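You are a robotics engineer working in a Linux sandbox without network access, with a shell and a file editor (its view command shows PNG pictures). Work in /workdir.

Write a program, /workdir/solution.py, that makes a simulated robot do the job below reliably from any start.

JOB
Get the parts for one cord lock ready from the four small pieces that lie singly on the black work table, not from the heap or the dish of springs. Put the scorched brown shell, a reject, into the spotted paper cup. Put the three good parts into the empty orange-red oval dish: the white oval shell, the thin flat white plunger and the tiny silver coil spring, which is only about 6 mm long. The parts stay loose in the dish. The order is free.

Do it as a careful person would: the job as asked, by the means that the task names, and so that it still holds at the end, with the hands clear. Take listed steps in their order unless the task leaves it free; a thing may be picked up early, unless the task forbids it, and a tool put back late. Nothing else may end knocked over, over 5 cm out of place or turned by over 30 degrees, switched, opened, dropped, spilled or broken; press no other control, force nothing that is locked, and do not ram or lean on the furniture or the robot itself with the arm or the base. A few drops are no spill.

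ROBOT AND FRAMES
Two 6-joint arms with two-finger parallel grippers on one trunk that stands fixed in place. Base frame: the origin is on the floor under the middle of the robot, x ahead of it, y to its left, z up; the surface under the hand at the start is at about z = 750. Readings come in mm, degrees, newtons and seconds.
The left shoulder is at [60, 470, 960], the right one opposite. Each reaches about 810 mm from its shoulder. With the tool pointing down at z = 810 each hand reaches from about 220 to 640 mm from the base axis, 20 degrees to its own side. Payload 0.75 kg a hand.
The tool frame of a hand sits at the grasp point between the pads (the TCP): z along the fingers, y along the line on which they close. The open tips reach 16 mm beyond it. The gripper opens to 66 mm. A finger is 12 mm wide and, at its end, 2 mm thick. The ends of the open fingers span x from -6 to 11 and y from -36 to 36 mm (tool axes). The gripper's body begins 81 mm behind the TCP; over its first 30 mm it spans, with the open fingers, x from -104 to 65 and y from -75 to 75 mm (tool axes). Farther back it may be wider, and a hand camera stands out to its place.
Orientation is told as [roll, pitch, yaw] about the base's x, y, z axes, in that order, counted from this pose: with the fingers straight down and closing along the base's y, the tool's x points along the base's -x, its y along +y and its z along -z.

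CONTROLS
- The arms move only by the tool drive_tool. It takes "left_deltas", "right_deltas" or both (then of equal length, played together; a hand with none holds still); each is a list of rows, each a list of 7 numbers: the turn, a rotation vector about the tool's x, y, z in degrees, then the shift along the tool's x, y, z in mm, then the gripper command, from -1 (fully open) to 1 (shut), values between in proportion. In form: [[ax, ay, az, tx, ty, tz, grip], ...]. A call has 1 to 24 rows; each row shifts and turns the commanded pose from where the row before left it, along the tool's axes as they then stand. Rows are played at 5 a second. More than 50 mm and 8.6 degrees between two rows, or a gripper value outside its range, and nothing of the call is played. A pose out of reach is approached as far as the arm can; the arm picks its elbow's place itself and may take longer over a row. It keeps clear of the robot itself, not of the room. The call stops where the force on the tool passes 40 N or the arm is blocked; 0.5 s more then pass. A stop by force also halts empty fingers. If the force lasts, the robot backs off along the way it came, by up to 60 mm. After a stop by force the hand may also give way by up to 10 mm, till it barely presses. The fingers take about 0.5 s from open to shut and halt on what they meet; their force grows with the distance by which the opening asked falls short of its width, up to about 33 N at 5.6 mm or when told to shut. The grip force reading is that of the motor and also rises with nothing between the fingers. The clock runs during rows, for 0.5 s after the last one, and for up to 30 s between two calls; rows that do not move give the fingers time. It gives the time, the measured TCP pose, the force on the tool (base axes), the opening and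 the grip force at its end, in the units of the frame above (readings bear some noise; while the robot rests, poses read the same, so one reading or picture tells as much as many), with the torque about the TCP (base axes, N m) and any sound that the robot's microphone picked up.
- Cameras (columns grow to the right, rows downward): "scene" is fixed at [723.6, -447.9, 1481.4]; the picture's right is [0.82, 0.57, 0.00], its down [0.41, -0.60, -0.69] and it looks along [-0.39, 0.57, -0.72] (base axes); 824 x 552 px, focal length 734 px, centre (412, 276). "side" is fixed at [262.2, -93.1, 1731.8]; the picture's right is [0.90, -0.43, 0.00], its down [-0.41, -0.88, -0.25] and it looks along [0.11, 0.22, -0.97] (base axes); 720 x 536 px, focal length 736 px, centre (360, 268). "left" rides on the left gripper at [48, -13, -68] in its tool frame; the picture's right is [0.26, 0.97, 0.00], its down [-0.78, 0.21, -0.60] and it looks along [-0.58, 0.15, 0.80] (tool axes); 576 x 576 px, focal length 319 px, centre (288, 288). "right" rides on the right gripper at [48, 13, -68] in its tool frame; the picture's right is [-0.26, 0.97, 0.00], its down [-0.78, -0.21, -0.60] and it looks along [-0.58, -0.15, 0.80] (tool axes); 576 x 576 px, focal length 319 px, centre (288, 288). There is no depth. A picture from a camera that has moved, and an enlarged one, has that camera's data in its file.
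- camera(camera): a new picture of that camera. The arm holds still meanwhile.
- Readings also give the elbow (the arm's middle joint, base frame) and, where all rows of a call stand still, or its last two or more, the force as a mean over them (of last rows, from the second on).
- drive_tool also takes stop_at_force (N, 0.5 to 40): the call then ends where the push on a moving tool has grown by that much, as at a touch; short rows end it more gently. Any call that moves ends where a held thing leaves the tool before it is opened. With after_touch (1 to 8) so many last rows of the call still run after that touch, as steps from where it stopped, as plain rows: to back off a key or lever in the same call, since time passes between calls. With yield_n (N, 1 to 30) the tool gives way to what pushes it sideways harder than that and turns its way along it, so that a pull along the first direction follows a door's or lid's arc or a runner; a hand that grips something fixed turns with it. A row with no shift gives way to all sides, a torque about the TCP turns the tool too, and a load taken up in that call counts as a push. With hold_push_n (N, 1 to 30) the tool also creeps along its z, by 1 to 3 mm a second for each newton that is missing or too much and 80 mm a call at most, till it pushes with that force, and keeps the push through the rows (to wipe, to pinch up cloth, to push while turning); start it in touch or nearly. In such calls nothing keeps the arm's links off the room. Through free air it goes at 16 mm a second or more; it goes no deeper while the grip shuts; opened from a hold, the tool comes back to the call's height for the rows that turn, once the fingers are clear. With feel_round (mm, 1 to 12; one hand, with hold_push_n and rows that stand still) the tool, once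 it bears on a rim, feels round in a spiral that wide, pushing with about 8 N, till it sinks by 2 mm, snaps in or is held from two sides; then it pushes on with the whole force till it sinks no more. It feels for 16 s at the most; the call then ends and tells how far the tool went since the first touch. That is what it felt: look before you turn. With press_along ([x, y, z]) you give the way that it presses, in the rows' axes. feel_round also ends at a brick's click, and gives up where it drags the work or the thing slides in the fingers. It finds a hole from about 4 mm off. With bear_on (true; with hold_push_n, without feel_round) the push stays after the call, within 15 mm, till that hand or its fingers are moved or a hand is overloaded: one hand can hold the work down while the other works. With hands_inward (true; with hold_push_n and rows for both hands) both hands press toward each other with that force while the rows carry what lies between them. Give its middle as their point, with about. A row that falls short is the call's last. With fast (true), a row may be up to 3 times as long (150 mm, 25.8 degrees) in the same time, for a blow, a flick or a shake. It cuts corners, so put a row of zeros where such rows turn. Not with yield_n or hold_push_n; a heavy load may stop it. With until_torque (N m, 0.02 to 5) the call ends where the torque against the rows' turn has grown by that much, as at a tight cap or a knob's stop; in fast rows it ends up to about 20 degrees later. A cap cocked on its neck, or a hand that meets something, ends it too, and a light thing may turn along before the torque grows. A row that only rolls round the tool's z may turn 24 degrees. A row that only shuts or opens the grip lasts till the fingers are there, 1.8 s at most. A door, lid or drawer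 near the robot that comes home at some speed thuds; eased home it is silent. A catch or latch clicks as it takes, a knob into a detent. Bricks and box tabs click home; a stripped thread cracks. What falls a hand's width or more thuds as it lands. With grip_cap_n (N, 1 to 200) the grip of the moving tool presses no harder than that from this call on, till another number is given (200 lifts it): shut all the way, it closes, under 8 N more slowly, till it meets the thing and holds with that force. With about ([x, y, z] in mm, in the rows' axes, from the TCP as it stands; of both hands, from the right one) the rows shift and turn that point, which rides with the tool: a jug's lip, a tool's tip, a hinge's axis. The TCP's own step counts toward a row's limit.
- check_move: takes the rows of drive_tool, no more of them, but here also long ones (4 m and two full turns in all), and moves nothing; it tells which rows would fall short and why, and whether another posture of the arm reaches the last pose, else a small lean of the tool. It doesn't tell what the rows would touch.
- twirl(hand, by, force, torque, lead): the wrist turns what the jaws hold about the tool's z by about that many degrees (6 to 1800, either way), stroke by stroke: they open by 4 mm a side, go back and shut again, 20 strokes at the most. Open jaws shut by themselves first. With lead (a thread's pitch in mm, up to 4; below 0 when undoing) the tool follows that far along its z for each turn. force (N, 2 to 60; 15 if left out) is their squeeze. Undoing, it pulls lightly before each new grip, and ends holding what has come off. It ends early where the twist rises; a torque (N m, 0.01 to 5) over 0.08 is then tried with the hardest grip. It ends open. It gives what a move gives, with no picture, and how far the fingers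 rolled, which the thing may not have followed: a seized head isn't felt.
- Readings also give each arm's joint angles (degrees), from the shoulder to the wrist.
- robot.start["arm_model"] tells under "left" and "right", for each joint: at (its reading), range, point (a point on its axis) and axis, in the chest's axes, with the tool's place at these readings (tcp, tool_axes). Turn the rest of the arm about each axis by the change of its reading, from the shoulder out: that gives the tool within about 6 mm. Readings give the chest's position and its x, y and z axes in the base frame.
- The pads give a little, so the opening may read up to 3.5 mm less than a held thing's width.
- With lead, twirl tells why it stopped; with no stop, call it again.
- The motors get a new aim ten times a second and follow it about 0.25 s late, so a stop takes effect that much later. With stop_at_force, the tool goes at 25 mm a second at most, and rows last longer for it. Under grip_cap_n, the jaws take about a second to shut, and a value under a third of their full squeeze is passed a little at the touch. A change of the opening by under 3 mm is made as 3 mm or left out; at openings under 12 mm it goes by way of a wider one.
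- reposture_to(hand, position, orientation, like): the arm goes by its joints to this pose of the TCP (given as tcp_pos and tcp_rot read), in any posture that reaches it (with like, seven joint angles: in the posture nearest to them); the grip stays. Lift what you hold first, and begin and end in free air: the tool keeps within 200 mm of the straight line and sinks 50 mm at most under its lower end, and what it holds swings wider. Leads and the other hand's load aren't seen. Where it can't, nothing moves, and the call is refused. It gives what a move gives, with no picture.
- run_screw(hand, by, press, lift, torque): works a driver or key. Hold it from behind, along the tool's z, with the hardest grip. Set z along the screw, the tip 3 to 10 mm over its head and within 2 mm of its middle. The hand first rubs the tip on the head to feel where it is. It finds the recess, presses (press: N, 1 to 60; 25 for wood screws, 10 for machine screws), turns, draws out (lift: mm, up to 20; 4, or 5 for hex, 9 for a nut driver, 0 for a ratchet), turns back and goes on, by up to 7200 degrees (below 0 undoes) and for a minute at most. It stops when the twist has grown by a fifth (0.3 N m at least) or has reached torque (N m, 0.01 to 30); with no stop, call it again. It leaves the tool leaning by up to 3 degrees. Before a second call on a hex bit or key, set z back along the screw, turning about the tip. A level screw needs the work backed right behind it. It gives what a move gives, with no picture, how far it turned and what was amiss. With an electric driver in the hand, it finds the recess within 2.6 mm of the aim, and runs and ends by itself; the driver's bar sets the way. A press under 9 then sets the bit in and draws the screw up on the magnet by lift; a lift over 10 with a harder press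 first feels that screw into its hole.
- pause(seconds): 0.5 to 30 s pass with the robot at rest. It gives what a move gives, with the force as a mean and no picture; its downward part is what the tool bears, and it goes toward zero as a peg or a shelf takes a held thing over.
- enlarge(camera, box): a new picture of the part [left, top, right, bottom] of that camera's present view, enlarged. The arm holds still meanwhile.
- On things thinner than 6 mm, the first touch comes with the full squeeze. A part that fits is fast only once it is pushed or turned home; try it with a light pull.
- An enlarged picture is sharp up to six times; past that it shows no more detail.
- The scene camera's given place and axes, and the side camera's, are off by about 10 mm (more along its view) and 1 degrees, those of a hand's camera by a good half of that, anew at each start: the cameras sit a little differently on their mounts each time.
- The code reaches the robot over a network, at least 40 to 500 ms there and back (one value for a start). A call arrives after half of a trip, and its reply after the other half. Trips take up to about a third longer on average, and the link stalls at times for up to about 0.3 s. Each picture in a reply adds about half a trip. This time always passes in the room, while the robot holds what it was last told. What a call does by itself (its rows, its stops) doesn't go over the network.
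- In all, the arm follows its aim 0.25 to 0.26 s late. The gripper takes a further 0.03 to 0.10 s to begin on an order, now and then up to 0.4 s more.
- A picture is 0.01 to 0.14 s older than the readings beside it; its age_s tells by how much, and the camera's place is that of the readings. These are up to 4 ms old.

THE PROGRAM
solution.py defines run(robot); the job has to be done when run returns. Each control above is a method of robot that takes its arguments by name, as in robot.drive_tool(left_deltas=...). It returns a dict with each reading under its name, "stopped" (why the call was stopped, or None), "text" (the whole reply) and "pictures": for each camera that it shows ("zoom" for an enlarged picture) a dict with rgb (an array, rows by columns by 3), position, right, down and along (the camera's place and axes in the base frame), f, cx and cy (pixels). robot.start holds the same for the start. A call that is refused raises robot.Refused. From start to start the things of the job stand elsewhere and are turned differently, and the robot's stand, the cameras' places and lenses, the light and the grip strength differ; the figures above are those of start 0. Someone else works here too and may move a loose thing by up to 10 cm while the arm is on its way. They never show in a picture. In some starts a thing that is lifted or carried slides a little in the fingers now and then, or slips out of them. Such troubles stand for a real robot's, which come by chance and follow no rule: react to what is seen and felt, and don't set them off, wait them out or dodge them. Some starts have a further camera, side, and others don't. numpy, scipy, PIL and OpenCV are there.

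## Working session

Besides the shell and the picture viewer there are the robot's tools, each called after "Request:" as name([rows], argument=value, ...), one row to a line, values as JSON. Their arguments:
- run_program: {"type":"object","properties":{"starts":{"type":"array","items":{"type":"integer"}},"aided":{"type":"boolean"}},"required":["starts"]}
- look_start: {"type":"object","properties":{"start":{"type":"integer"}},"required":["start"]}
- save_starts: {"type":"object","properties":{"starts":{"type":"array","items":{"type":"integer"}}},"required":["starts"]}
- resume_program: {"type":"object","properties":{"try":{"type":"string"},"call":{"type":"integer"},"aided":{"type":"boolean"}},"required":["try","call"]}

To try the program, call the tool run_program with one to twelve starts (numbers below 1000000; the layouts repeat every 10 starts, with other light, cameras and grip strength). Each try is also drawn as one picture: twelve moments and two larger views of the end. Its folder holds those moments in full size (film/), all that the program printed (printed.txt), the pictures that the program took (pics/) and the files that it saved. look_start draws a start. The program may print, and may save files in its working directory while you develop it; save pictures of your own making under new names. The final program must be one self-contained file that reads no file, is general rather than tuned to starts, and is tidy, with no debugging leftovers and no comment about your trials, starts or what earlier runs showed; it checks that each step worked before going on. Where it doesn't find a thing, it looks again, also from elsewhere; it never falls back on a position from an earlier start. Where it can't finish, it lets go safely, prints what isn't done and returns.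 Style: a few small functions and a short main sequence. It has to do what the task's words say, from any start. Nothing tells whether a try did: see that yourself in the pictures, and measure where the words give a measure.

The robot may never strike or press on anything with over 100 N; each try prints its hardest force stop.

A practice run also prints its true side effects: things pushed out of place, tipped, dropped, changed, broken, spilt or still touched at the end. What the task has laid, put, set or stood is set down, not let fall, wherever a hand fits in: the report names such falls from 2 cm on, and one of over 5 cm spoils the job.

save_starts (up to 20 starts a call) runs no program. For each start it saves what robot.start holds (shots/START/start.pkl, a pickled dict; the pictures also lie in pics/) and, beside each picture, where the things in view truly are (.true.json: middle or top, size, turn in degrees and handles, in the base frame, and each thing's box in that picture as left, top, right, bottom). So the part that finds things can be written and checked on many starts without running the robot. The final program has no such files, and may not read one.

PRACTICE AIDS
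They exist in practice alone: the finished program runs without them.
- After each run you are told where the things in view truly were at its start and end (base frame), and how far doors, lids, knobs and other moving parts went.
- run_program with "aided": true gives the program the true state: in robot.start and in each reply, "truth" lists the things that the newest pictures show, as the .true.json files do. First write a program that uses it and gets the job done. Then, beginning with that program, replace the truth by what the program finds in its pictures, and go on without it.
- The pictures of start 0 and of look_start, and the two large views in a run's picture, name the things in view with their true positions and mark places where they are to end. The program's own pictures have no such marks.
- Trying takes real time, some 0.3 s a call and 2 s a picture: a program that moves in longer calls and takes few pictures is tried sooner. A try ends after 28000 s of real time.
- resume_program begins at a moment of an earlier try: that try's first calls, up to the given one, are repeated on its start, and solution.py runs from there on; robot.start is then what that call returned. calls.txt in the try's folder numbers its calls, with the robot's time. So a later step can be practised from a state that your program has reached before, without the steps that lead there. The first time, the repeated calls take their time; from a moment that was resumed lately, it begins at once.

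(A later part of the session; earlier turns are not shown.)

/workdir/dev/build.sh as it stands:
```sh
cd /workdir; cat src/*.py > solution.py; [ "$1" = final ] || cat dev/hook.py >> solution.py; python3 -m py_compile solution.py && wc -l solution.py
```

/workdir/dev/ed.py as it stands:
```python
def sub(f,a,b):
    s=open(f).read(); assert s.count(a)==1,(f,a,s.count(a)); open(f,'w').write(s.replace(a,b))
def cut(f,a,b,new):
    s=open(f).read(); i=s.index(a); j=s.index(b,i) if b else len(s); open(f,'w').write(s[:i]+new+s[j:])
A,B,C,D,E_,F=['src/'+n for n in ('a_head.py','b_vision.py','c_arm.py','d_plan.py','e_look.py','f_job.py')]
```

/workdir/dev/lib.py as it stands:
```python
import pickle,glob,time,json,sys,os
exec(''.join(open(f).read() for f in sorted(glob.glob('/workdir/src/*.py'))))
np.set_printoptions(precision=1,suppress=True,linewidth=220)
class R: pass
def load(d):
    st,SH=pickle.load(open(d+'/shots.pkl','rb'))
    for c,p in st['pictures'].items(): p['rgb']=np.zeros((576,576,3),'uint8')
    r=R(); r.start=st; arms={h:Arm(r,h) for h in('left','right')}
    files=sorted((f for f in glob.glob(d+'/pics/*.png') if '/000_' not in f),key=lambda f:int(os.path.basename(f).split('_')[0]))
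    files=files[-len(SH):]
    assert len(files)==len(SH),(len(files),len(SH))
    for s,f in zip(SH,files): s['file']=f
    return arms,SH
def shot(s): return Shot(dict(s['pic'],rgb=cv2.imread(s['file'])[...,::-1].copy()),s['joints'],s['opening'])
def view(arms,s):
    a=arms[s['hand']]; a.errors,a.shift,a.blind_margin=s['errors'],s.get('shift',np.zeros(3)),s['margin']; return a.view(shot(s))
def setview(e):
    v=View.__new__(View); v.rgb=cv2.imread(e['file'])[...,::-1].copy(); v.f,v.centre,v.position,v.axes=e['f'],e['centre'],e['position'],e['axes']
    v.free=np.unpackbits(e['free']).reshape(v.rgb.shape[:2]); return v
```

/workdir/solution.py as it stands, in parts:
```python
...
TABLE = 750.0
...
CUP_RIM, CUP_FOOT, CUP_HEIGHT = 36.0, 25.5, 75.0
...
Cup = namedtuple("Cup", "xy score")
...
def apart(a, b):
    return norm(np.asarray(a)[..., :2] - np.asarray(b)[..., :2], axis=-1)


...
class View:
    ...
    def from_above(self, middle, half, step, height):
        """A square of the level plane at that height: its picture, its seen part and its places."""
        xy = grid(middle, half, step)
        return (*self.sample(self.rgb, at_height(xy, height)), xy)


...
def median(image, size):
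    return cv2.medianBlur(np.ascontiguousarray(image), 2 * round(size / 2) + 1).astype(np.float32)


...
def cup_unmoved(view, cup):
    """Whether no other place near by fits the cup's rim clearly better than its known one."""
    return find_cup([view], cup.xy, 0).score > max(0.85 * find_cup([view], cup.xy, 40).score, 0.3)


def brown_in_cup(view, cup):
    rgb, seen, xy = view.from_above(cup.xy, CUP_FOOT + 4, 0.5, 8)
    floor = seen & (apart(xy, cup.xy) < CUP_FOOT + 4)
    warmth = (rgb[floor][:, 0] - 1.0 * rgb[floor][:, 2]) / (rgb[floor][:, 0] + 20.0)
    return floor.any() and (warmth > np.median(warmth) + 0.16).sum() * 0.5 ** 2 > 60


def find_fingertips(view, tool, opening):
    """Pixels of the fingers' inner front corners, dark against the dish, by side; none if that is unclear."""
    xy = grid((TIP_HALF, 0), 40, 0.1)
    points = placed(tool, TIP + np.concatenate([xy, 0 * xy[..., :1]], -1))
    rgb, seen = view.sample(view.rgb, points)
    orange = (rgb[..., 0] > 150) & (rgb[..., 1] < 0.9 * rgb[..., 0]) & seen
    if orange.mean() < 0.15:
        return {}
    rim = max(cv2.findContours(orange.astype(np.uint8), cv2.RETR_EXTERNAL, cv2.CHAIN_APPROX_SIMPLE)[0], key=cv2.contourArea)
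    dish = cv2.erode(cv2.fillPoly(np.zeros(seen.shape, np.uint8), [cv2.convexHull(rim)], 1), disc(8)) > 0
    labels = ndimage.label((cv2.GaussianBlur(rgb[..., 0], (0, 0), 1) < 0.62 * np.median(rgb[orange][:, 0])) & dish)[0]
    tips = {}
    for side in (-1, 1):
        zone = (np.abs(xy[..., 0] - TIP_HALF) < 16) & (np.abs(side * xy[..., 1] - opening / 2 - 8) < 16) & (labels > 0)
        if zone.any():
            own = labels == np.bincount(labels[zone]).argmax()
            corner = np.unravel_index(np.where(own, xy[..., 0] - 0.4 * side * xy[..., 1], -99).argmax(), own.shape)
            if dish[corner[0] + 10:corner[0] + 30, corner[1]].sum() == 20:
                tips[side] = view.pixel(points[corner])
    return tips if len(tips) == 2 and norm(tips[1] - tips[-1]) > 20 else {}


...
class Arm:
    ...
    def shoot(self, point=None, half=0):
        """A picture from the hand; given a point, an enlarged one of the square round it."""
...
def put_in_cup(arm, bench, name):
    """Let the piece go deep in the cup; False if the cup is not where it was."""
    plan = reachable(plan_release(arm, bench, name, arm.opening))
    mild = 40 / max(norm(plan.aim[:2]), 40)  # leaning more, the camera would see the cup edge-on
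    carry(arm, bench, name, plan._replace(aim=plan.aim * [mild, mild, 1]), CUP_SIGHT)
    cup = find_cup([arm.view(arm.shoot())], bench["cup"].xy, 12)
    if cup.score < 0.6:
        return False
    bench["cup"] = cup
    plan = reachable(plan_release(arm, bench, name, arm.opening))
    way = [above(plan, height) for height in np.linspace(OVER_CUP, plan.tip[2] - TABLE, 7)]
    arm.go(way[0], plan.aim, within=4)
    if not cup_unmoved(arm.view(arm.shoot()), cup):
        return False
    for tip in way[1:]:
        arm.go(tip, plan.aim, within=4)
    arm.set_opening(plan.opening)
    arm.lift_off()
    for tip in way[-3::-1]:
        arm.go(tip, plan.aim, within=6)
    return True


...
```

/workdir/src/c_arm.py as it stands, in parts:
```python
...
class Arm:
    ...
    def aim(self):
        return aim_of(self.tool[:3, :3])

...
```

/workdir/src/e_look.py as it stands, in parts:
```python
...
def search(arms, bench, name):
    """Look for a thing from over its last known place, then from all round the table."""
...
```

View /workdir/runs/017_start59/film.png

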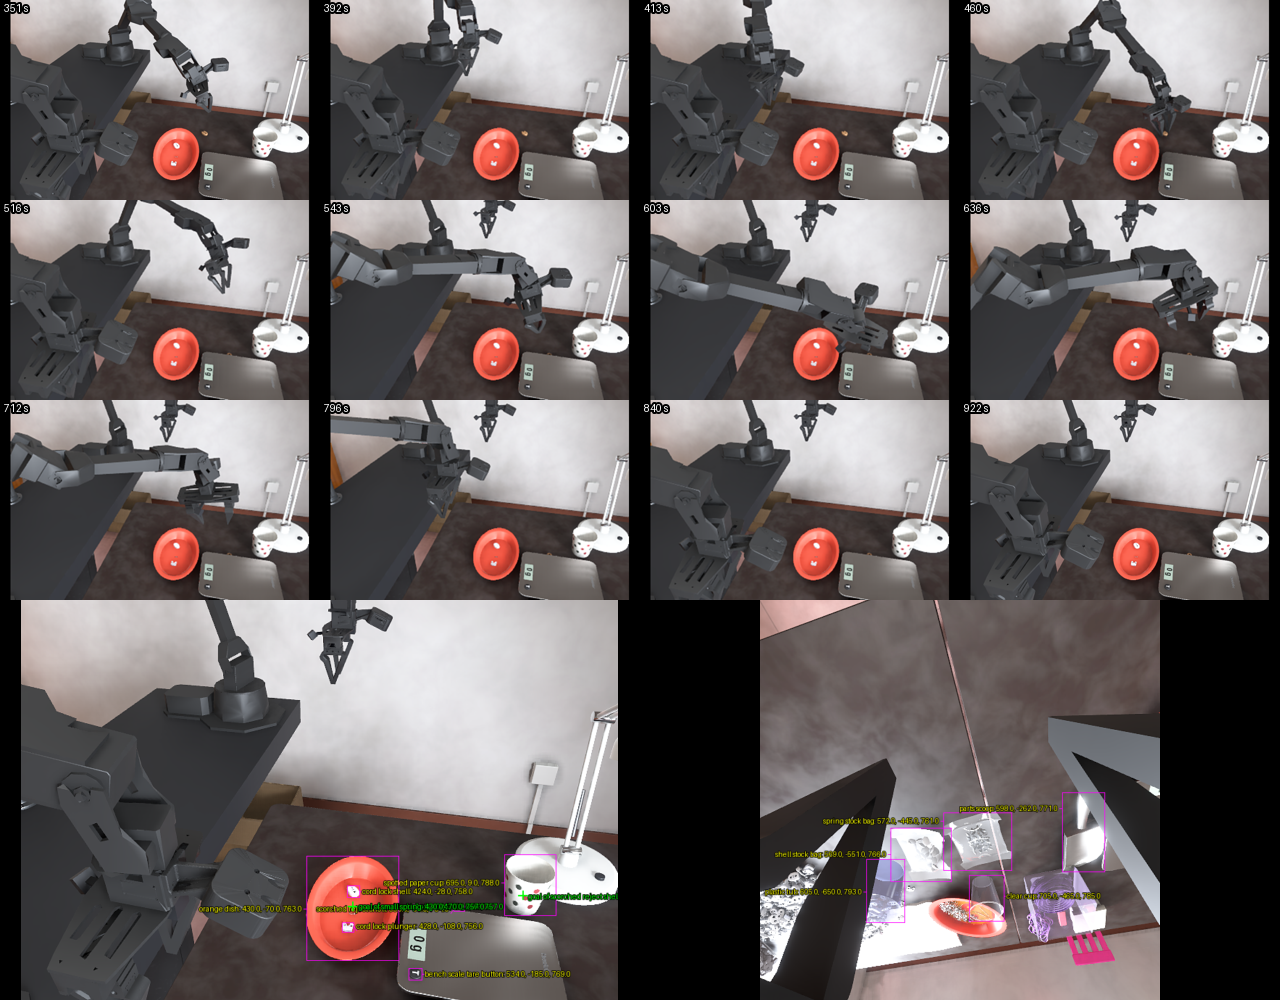

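```bash
cd /workdir; cat dev/show.py; python3 dev/show.py 017_start59 97 99 103 105 106 113 115 116; grep -v '^[0-9]* [0-9]*s     \(step\|lift\)' runs/017_start59/log.txt | cut -c1-200 | sed -n '/plan_grasp/,$p' | head -90
```

```text
# usage: show.py run n1 n2 ...  (call numbers): pictures with the blind mask and detections
exec(open('dev/lib.py').read())
sys.path.insert(0,'dev'); from sheet import sheet
ims=[]
for a in sys.argv[1:]:
    if '_' in a: arms,SH=load('runs/'+a); d=a; continue
    s=[s for s in SH if s['n']==int(a)][0]; v=view(arms,s); im=v.rgb[...,::-1].copy()
    im[cv2.morphologyEx(v.free,cv2.MORPH_GRADIENT,np.ones((3,3)))>0]=(255,255,0)
    ps=find_pieces(v,s['args'][0][:2],1.3*s['args'][1]) if s['args'] else find_pieces(v)
    for p in ps:
        u=tuple(int(x) for x in v.pixel(at_height(p.xy,2))); cv2.circle(im,u,18,(0,255,0),1); cv2.putText(im,f"{p.name[:3]}{p.strength:.0f}",(u[0]+15,u[1]),0,0.7,(0,255,0),2)
    cv2.putText(im,f"{d} {a}",(5,im.shape[0]-10),0,0.8,(0,255,255),2); ims.append(im)
n=min(4,len(ims)); sheet(ims,n,430 if n>2 else 576)
55 438s plan_grasp right reject -> plan right c20.7 tip[506.3  56.  750. ] aim[21.4 23.8 48. ] o35.3 cpu0.1
55 438s plan_release right reject 19.755488564771838 -> plan right c88.5 tip[679.2  -4.6 844.1] aim[47.7 34.4 18. ] o24.8 cpu0.0
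55 438s plan_grasp left reject -> plan left c5.8 tip[506.3  56.  750. ] aim[ 12.9  -9.4 -36. ] o35.3 cpu0.4
55 438s plan_release left reject 19.755488564771838 -> plan left c85.4 tip[679.5  11.6 844.1] aim[ 43.6 -39.5 -60. ] o24.8 cpu0.1
56 442s     open l 35.3 -> 34.8 0.1 h121.9
59 449s     shot l 23
59 449s find_cup 120 0.33 -> cup[630.1 -97.8]  s0.66 err[ -64.9 -106.8] cpu0.1
60 449s     shot l 24 [506.3  56.  752. ] 32
60 449s close_look left reject -> reject[507.3  52.9] w17.0@54/23.2 s1.0 err[-3.7 -9.1] cpu0.1
60 449s plan_grasp left reject -> plan left c2.9 tip[507.3  52.9 750. ] aim[ 12.9  -9.4 -36. ] o32.5 cpu0.3
61 451s     open l 32.5 -> 31.9 0.0 h93.8
65 454s     shot l 25 [507.3  52.9 752. ] 32
65 454s close_look left reject -> reject[509.8  51.6] w17.1@54/22.9 s1.0 err[ -1.2 -10.4] cpu0.1
76 463s reach_for reject -> plan left c2.9 tip[507.3  52.9 750. ] aim[ 12.9  -9.4 -36. ] o32.5 cpu1.3
77 465s     open l 0.0 -> 16.1 9.4 h5.3
84 471s take left reject -> None cpu0.0
84 471s plan_release left reject 16.1 -> plan left c82.2 tip[679.5  11.6 844.1] aim[ 43.6 -39.5 -60. ] o21.1 cpu0.1
86 474s TRUTH reject [512.  63. 856.] -> [637.  56. 935.]
88 475s     shot l 26
88 475s find_cup 12 -> cup[689.   2.]  s0.81 err[-6. -7.] cpu0.0
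88 475s plan_release left reject 16.1 -> plan left c82.7 tip[679.1  10.3 844.1] aim[ 43.6 -39.5 -60. ] o21.1 cpu0.0
89 477s TRUTH reject [642.  58. 909.] -> [673.  29. 852.]
95 481s     shot l 27
95 481s find_cup 0 -> cup[684.6  -2.2]  s0.23 err[-10.4 -11.2] cpu0.0
95 481s find_cup 40 -> cup[703.   -9.8]  s0.33 err[  8.  -18.8] cpu0.0
95 481s cup_unmoved cup[689.   2.]  s0.81 err[-6. -7.] -> False cpu0.1
95 481s put_in_cup left reject -> False cpu0.2
97 484s TRUTH reject [670.  35. 856.] -> [590.  71. 917.]
98 484s     shot l 28
98 484s find_cup -> cup[688.4   4.4]  s0.85 err[-6.6 -4.6] cpu0.5
98 484s spot left cup -> cup[688.4   4.4]  s0.85 err[-6.6 -4.6] cpu0.5
98 484s search cup -> None cpu0.5
98 484s plan_release left reject 16.1 -> plan left c80.2 tip[677.4  11.2 844.1] aim[ 51.  -29.2 -12. ] o21.1 cpu0.0
99 486s TRUTH reject [590.  71. 917.] -> [625.  45. 931.]
101 487s     shot l 29
101 487s find_cup 12 -> cup[689.6   2.2]  s0.94 err[-5.4 -6.8] cpu0.0
101 487s plan_release left reject 16.1 -> plan left c84.6 tip[679.7  10.5 844.1] aim[ 43.6 -39.5 -60. ] o21.1 cpu0.0
102 490s TRUTH reject [628.  46. 906.] -> [673.  28. 851.]
108 495s     shot l 30
108 495s find_cup 0 -> cup[685.3   2.6]  s0.34 err[-9.7 -6.4] cpu0.0
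108 495s find_cup 40 -> cup[696.  -13.1]  s0.55 err[  1.  -22.1] cpu0.0
108 495s cup_unmoved cup[689.6   2.2]  s0.94 err[-5.4 -6.8] -> False cpu0.1
108 495s put_in_cup left reject -> False cpu0.2
110 498s TRUTH reject [672.  33. 862.] -> [591.  72. 915.]
111 498s     shot l 31
111 498s find_cup -> cup[688.1   4.6]  s0.81 err[-6.9 -4.4] cpu0.5
111 498s spot left cup -> cup[688.1   4.6]  s0.81 err[-6.9 -4.4] cpu0.5
111 498s search cup -> None cpu0.5
111 498s plan_release left reject 15.8 -> plan left c82.1 tip[678.1  12.3 844.5] aim[ 46.3 -33.7 -24. ] o20.8 cpu0.1
112 500s TRUTH reject [590.  73. 914.] -> [596. -35. 755.]
112 500s STOPPED stopped in row 2 (left hand): the held thing left the tool; the commanded pose is now the measured one
112 500s put_in_cup left reject TROUBLE the left arm was stopped: stopped in row 2 (left hand): the held thing left the tool; the commanded pose is now the measured one
113 502s     open l 66.0 -> 66.0 0.1 h172.4
116 508s     shot l 32
116 508s find_cup -> cup[688.7  -0.9]  s0.81 err[-6.3 -9.9] cpu0.6
116 508s spot left cup -> cup[688.7  -0.9]  s0.81 err[-6.3 -9.9] cpu0.6
116 508s look_into cup ->  cpu0.6
116 508s brown_in_cup cup[688.7  -0.9]  s0.81 err[-6.3 -9.9] -> False cpu0.0
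116 508s in_place reject -> False cpu0.6
117 510s     open l 66.0 -> 66.0 0.0 h109.2
120 517s     shot l 33
121 517s     shot l 34 [590.6 -41.8 752. ] 32
121 517s close_look left reject -> reject[590.5 -41.8] w14.3@174/19.7 s1.0 err[-5.5 -5.8] cpu0.1
121 517s spot left reject -> reject[590.5 -41.8] w14.3@174/19.7 s1.0 err[-5.5 -5.8] cpu0.4
121 517s search reject -> None cpu0.4
121 517s plan_grasp right reject -> plan right c18.4 tip[590.5 -41.8 750. ] aim[18.  31.2 60. ] o29.8 cpu0.1
121 517s plan_release right reject 14.346904412710774 -> plan right c84.8 tip[678.8  -9.2 844.1] aim[43.6 39.5 60. ] o19.3 cpu0.1
121 517s plan_grasp left reject -> plan left c45.7 tip[590.5 -41.8 750. ] aim[ 35.7 -32.1 -42. ] o34.3 cpu0.0
121 517s plan_release left reject 14.346904412710774 -> plan left c83.6 tip[678.5   7.1 844.1] aim[ 47.7 -34.4 -18. ] o19.3 cpu0.0
123 522s     open r 29.8 -> 29.8 0.0 h222.5
125 526s     shot r 35
125 526s find_cup 120 0.33 -> cup[744.1  36.8]  s0.53 err[49.1 27.8] cpu0.1
126 526s     shot r 36 [590.5 -41.8 752. ] 32
126 526s close_look right reject -> None cpu0.1
126 526s reach_for reject TROUBLE the reject is not where it was
127 528s     open r 66.0 -> 65.8 0.1 h105.4
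131 536s     shot r 37
131 536s find_cup -> cup[686.7   4.1]  s1.00 err[-8.3 -4.9] cpu0.6
131 536s spot right cup -> cup[686.7   4.1]  s1.00 err[-8.3 -4.9] cpu0.6
131 536s look_into cup ->  cpu0.6
131 536s brown_in_cup cup[686.7   4.1]  s1.00 err[-8.3 -4.9] -> False cpu0.0
131 536s in_place reject -> False cpu0.6
132 538s     open r 66.0 -> 65.8 0.1 h119.3
135 545s     shot r 38
135 545s spot right reject -> None cpu0.3
138 550s     shot r 39
138 550s spot right reject -> None cpu0.4
142 559s     shot r 40
142 559s spot right reject -> None cpu0.3
144 564s     shot r 41Traceback (most recent call last):
  File "/workdir/dev/show.py", line 7, in <module>
    s=[s for s in SH if s['n']==int(a)][0]; v=view(arms,s); im=v.rgb[...,::-1].copy()
      ~~~~~~~~~~~~~~~~~~~~~~~~~~~~~~~~~^^^
IndexError: list index out of range
```

View /workdir/pics/v.png

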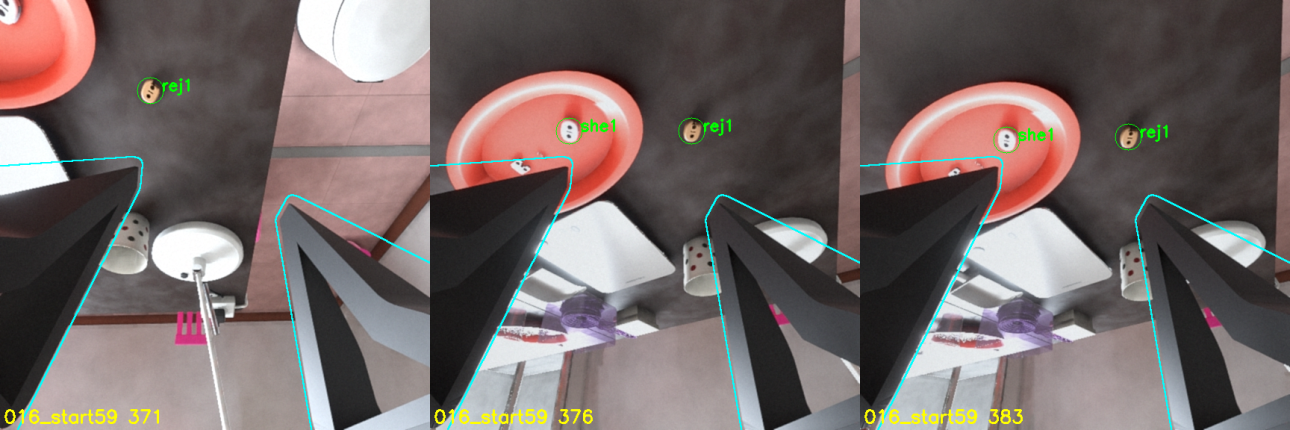

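```bash
cd /workdir; python3 dev/show.py 017_start59 95 108 121 126 298 303 321 330
```

```text
(no output)
```

View /workdir/pics/v.png

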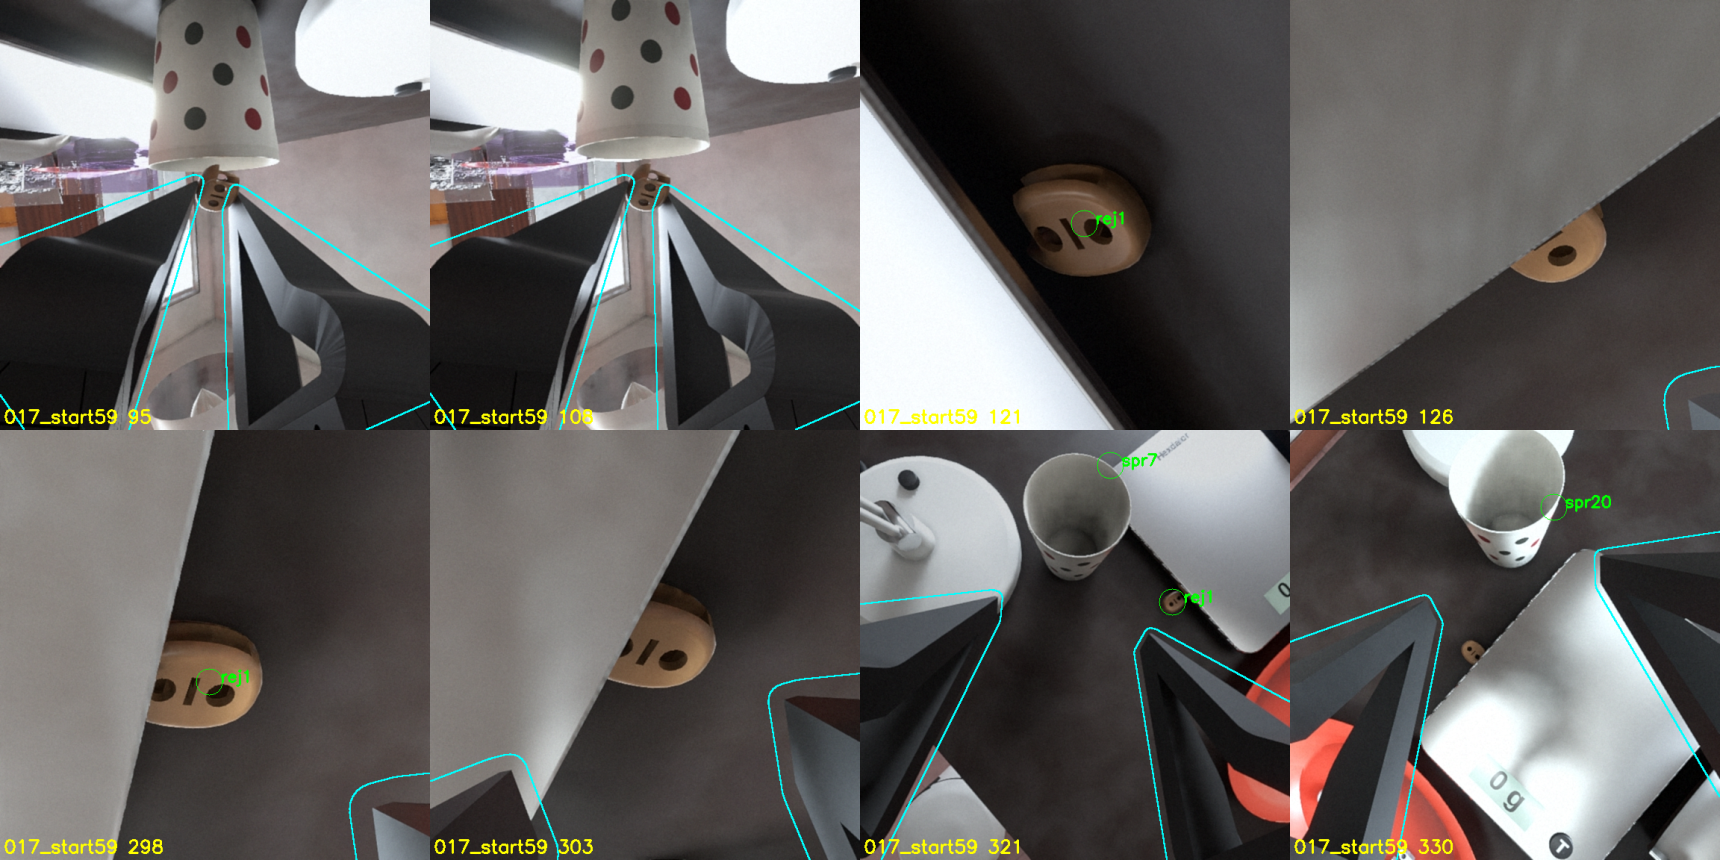

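```bash
cd /workdir; python3 - <<'E'
import glob,re,numpy as np
rows=[]
for f in sorted(glob.glob('runs/01[1-7]*/log.txt')):
    L=open(f).read().split('\n'); aim=None; sc=[]
    for l in L:
        m=re.search(r'plan_release \w+ reject.*aim\[([^\]]*)\]',l)
        if m: aim=np.array(m.group(1).split(),float)
        m=re.search(r'find_cup (0|40|12) -> .* s([\d.]+)',l)
        if m: sc.append((m.group(1),m.group(2)))
        if 'cup_unmoved' in l:
            rows.append((round(np.hypot(*aim[:2])),f[5:17],sc[-3:],l.split('->')[1][:6]))
for r in sorted(rows)[-16:]: print(r)
E
```

```text
(12, '011_start23/', [('12', '0.84'), ('0', '0.85'), ('40', '0.85')], ' True ')
(12, '014_start44/', [('12', '0.89'), ('0', '0.90'), ('40', '0.90')], ' True ')
(12, '014_start69/', [('12', '0.85'), ('0', '0.99'), ('40', '0.99')], ' True ')
(24, '011_start10/', [('12', '0.82'), ('0', '0.64'), ('40', '0.64')], ' True ')
(24, '011_start17/', [('12', '0.95'), ('0', '0.67'), ('40', '0.67')], ' True ')
(24, '011_start20/', [('12', '0.89'), ('0', '0.65'), ('40', '0.65')], ' True ')
(24, '013_start40/', [('12', '0.94'), ('0', '0.92'), ('40', '0.92')], ' True ')
(24, '013_start47/', [('12', '0.95'), ('0', '0.81'), ('40', '0.81')], ' True ')
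(24, '013_start57/', [('12', '0.97'), ('0', '0.76'), ('40', '0.76')], ' True ')
(24, '014_start60/', [('12', '0.90'), ('0', '0.88'), ('40', '0.88')], ' True ')
(24, '014_start70/', [('12', '0.87'), ('0', '0.76'), ('40', '0.76')], ' True ')
(32, '014_start67/', [('12', '0.95'), ('0', '0.92'), ('40', '0.92')], ' True ')
(40, '012_start29/', [('12', '0.84'), ('0', '0.80'), ('40', '0.80')], ' True ')
(40, '014_start79/', [('12', '0.82'), ('0', '0.72'), ('40', '0.72')], ' True ')
(59, '017_start59/', [('12', '0.81'), ('0', '0.23'), ('40', '0.33')], ' False')
(59, '017_start59/', [('12', '0.94'), ('0', '0.34'), ('40', '0.55')], ' False')
```

```bash
cd /workdir; python3 - <<'E'
exec(open('dev/ed.py').read())
sub(F,"""    mild = 40 / max(norm(plan.aim[:2]), 40)  # leaning more, the camera would see the cup edge-on
""","""    mild = min(44 / (norm(plan.aim[:2]) + 1), 1)  # leaning more, the camera would see the cup edge-on
""")
sub(F,"    if not cup_unmoved(arm.view(arm.shoot()), cup):","    if mild == 1 and not cup_unmoved(arm.view(arm.shoot()), cup):")
cut(B,"def brown_in_cup","def find_fingertips",'''def brown_in_cup(view, cup):
    """Whether something brown lies on the part of the cup's floor that shows through its mouth."""
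    rgb, seen, xy = view.from_above(cup.xy, CUP_FOOT + 4, 0.5, 8)
    at_rim = xy + (view.position[:2] - xy) * (CUP_HEIGHT - 8) / (view.position[2] - TABLE - 8)
    floor = rgb[seen & (apart(xy, cup.xy) < CUP_FOOT + 4) & (apart(at_rim, cup.xy) < CUP_RIM - 2)].astype(float)
    warmth = (floor[:, 0] - floor[:, 2]) / (floor[:, 0] + 20)
    return floor.any() and (warmth > np.median(warmth) + 0.16).sum() * 0.5 ** 2 > 60


''')
E
sh dev/build.sh; sed -n '/^def brown_in_cup/,/^def find_fingertips/p' solution.py; cat dev/lib.py
cat > dev/t29.py <<'E'
exec(open('dev/lib.py').read())
import glob,re
for d in sorted(glob.glob('runs/01[0-7]_*')):
    try: arms,SH=load(d)
    except Exception as e: print(d,e); continue
    out=[]
    for l in open(d+'/log.txt'):
        m=re.match(r'(\d+) \d+s brown_in_cup cup\[([^\]]*)\].*-> (\w+)',l)
        if m:
            n=int(m.group(1)); s=[s for s in SH if s['n']==n]
            if not s: continue
            s=s[0]; v=view(arms,s); cup=Cup(np.array(m.group(2).split(),float),1)
            new=brown_in_cup(v,cup); t=s['truth']; 
            rgb, seen, xy = v.from_above(cup.xy, CUP_FOOT + 4, 0.5, 8)
            at_rim = xy + (v.position[:2] - xy) * (CUP_HEIGHT - 8) / (v.position[2] - TABLE - 8)
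            fl=seen & (apart(xy, cup.xy) < CUP_FOOT) & (apart(at_rim, cup.xy) < CUP_RIM - 2)
            floor = rgb[seen & (apart(xy, cup.xy) < CUP_FOOT + 4) & (apart(at_rim, cup.xy) < CUP_RIM - 2)].astype(float)
            w=(floor[:, 0] - floor[:, 2]) / (floor[:, 0] + 20)
            out.append(f"{m.group(3)[0]}{str(new)[0]}{(w>np.median(w)+0.16).sum()//4}/{fl.sum()/(apart(xy,cup.xy)<CUP_FOOT).sum():.1f}")
    print(d[5:],*out)
E
python3 dev/t29.py
```

```text
994 solution.py
def brown_in_cup(view, cup):
    """Whether something brown lies on the part of the cup's floor that shows through its mouth."""
    rgb, seen, xy = view.from_above(cup.xy, CUP_FOOT + 4, 0.5, 8)
    at_rim = xy + (view.position[:2] - xy) * (CUP_HEIGHT - 8) / (view.position[2] - TABLE - 8)
    floor = rgb[seen & (apart(xy, cup.xy) < CUP_FOOT + 4) & (apart(at_rim, cup.xy) < CUP_RIM - 2)].astype(float)
    warmth = (floor[:, 0] - floor[:, 2]) / (floor[:, 0] + 20)
    return floor.any() and (warmth > np.median(warmth) + 0.16).sum() * 0.5 ** 2 > 60


def find_fingertips(view, tool, opening):
import pickle,glob,time,json,sys,os
exec(''.join(open(f).read() for f in sorted(glob.glob('/workdir/src/*.py'))))
np.set_printoptions(precision=1,suppress=True,linewidth=220)
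class R: pass
def load(d):
    st,SH=pickle.load(open(d+'/shots.pkl','rb'))
    for c,p in st['pictures'].items(): p['rgb']=np.zeros((576,576,3),'uint8')
    r=R(); r.start=st; arms={h:Arm(r,h) for h in('left','right')}
    files=sorted((f for f in glob.glob(d+'/pics/*.png') if '/000_' not in f),key=lambda f:int(os.path.basename(f).split('_')[0]))
    files=files[-len(SH):]
    assert len(files)==len(SH),(len(files),len(SH))
    for s,f in zip(SH,files): s['file']=f
    return arms,SH
def shot(s): return Shot(dict(s['pic'],rgb=cv2.imread(s['file'])[...,::-1].copy()),s['joints'],s['opening'])
def view(arms,s):
    a=arms[s['hand']]; a.errors,a.shift,a.blind_margin=s['errors'],s.get('shift',np.zeros(3)),s['margin']; return a.view(shot(s))
def setview(e):
    v=View.__new__(View); v.rgb=cv2.imread(e['file'])[...,::-1].copy(); v.f,v.centre,v.position,v.axes=e['f'],e['centre'],e['position'],e['axes']
    v.free=np.unpackbits(e['free']).reshape(v.rgb.shape[:2]); return v
010_start10
010_start11 FF0/1.0 TT253/1.0 TT269/1.0
010_start13 FF0/1.0 TT206/1.0 TT219/1.0
010_start16 FF0/1.0 TT182/1.0 TT211/1.0
010_start18 FF0/1.0 TT239/1.0 TT268/1.0
010_start19 FF0/1.0 FF0/1.0 TT268/1.0 TT254/1.0
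011_start10 FF0/1.0 TT201/1.0 TT211/1.0
011_start12 FF0/1.0 TT250/1.0 TT266/1.0
011_start14 FF0/1.0 TT250/1.0 TT241/1.0
011_start15 FF0/1.0 TT241/1.0 TT257/1.0
011_start17 FF0/1.0 TT241/1.0 TT235/1.0
011_start20 FF0/1.0 TT235/1.0 TT237/1.0
011_start21 FF0/1.0 TT256/1.0 TT275/1.0
011_start22 FF0/1.0 TT265/1.0 TT266/1.0
011_start23 FF0/1.0 TT257/1.0 TT264/1.0
011_start24 FF0/1.0 TT255/1.0 TT252/1.0
011_start26 FF0/1.0 TT236/1.0 TT241/1.0
011_start29 FF0/1.0 FF0/1.0 FF0/1.0 FF0/1.0 FF0/1.0 FF0/1.0 FF0/1.0 FF0/1.0 FF0/1.0 FF0/1.0 FF0/1.0 FF0/1.0
012_start10 FF0/1.0 FF0/1.0 FF0/1.0 FF0/1.0 FF0/1.0 FF0/1.0 FF0/1.0 FF0/1.0 FF0/1.0 FF0/1.0 FF0/1.0 FF0/1.0
012_start29 FF0/1.0 TT228/1.0 TT244/1.0
012_start31 FF0/1.0 FF0/1.0 FF0/1.0 TT229/1.0 TT223/1.0
012_start32 FF0/1.0 TT237/1.0 TT256/1.0
012_start36 FF0/1.0 FF0/1.0 TT280/1.0 TT279/1.0
012_start37 FF0/1.0 TT275/1.0 TT274/1.0
013_start40 FF0/1.0 TT260/1.0 TT248/1.0
013_start41
013_start42 FF0/1.0 TT253/1.0 TT261/1.0
013_start43
013_start44
013_start45 FF0/1.0 TT133/1.0 TT188/1.0
013_start47 FF0/1.0 TT231/1.0 TT225/1.0
013_start48
013_start49 FF0/1.0 FF0/1.0 FF0/1.0 FF0/1.0
013_start50
013_start57 FF0/1.0 TT250/1.0 TT236/1.0
013_start59
014_start41 FF0/1.0 TT252/1.0 TT268/1.0
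014_start43 FF0/1.0 TT248/1.0 TT246/1.0
014_start44 FF0/1.0 FF0/1.0 TT282/1.0 TT285/1.0
014_start48 FF0/1.0 TT134/1.0 TT216/1.0
014_start52 FF0/1.0 TT215/1.0 TT206/1.0
014_start59 FF0/1.0 FF0/0.6 FF0/0.6 FF0/0.6 FF0/0.6 FF0/0.6 FF0/0.6 FF0/0.6 FF0/0.6 FF0/0.6 FF0/0.7 FF0/0.6 FF0/0.6
014_start60 FF0/1.0 FF0/1.0 TT205/1.0 TT199/1.0
014_start67 FF0/1.0 TT231/1.0 TT241/1.0
014_start69 FF0/1.0 TT237/1.0 TT267/1.0
014_start70 FF0/1.0 FF0/1.0 TT262/1.0 TT259/1.0
014_start77 FF0/1.0 TT258/1.0 TT244/1.0
014_start79 FF0/1.0 FF0/1.0 TT254/1.0 TT272/1.0
runs/015_start59 'left'
016_start59 FF0/0.6 TF0/0.3
017_start59 FF0/0.6 FF0/0.5 FF0/0.4 FF0/0.6 FF0/0.5 FF0/0.4 FF0/0.6 FF0/0.5 TF0/0.3
```

Request:
resume_program(try="014_start59", call=306, aided=true)

```text
start 59: the program ran to its end; ended at 528 s after 135 calls; force stops 0; side effects: none; picture: runs/018_start59/film.png
truly, at the start (base frame, mm): scorched reject shell middle [550.0, 30.0, 754.0], turned 90.0 degrees; spotted paper cup middle [617.0, 42.0, 788.0], turned -177.0 degrees; cord lock shell middle [370.0, 120.0, 754.0], turned -180.0 degrees; orange dish middle [430.0, -70.0, 763.0], turned 90.0 degrees; cord lock plunger middle [290.0, -110.0, 752.0], turned 0.0 degrees; bench scale tare button middle [534.0, -185.0, 769.0], slid to -0.0 (shut 0.0, open 2.0); parts scoop middle [598.0, -262.0, 771.0], turned -180.0 degrees; bench scale middle [620.0, -130.0, 759.0], turned -90.0 degrees; spring stock bag middle [572.0, -445.0, 761.0]; work lamp middle [780.0, 11.0, 978.0], turned 0.0 degrees
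truly, at the end (base frame, mm): scorched reject shell middle [697.0, 9.0, 758.0], turned 155.0 degrees; spotted paper cup middle [695.0, 9.0, 788.0], turned -176.0 degrees; cord lock shell middle [424.0, -28.0, 758.0], turned 132.0 degrees; orange dish middle [430.0, -70.0, 763.0], turned 90.0 degrees; cord lock plunger middle [428.0, -108.0, 756.0], turned 0.0 degrees; small spring middle [429.0, -77.0, 755.0], turned 96.0 degrees; spring stock bag middle [572.0, -445.0, 761.0]; shell stock bag middle [569.0, -551.0, 766.0]; bench scale tare button middle [534.0, -185.0, 769.0], slid to -0.0 (shut 0.0, open 2.0); parts scoop middle [598.0, -262.0, 771.0], turned -180.0 degrees; plastic tub middle [605.0, -650.0, 793.0], turned 90.0 degrees
truly, parts that move: bench scale tare button slides from 0 (shut) to 2 (open) mm: -0 at the start, -0 to -0 on the way, -0 at the end; work lamp switch slides from 0 (shut) to 2 (open) mm: -0 at the start, -0 to -0 on the way, -0 at the end
All four pieces are in place.
```

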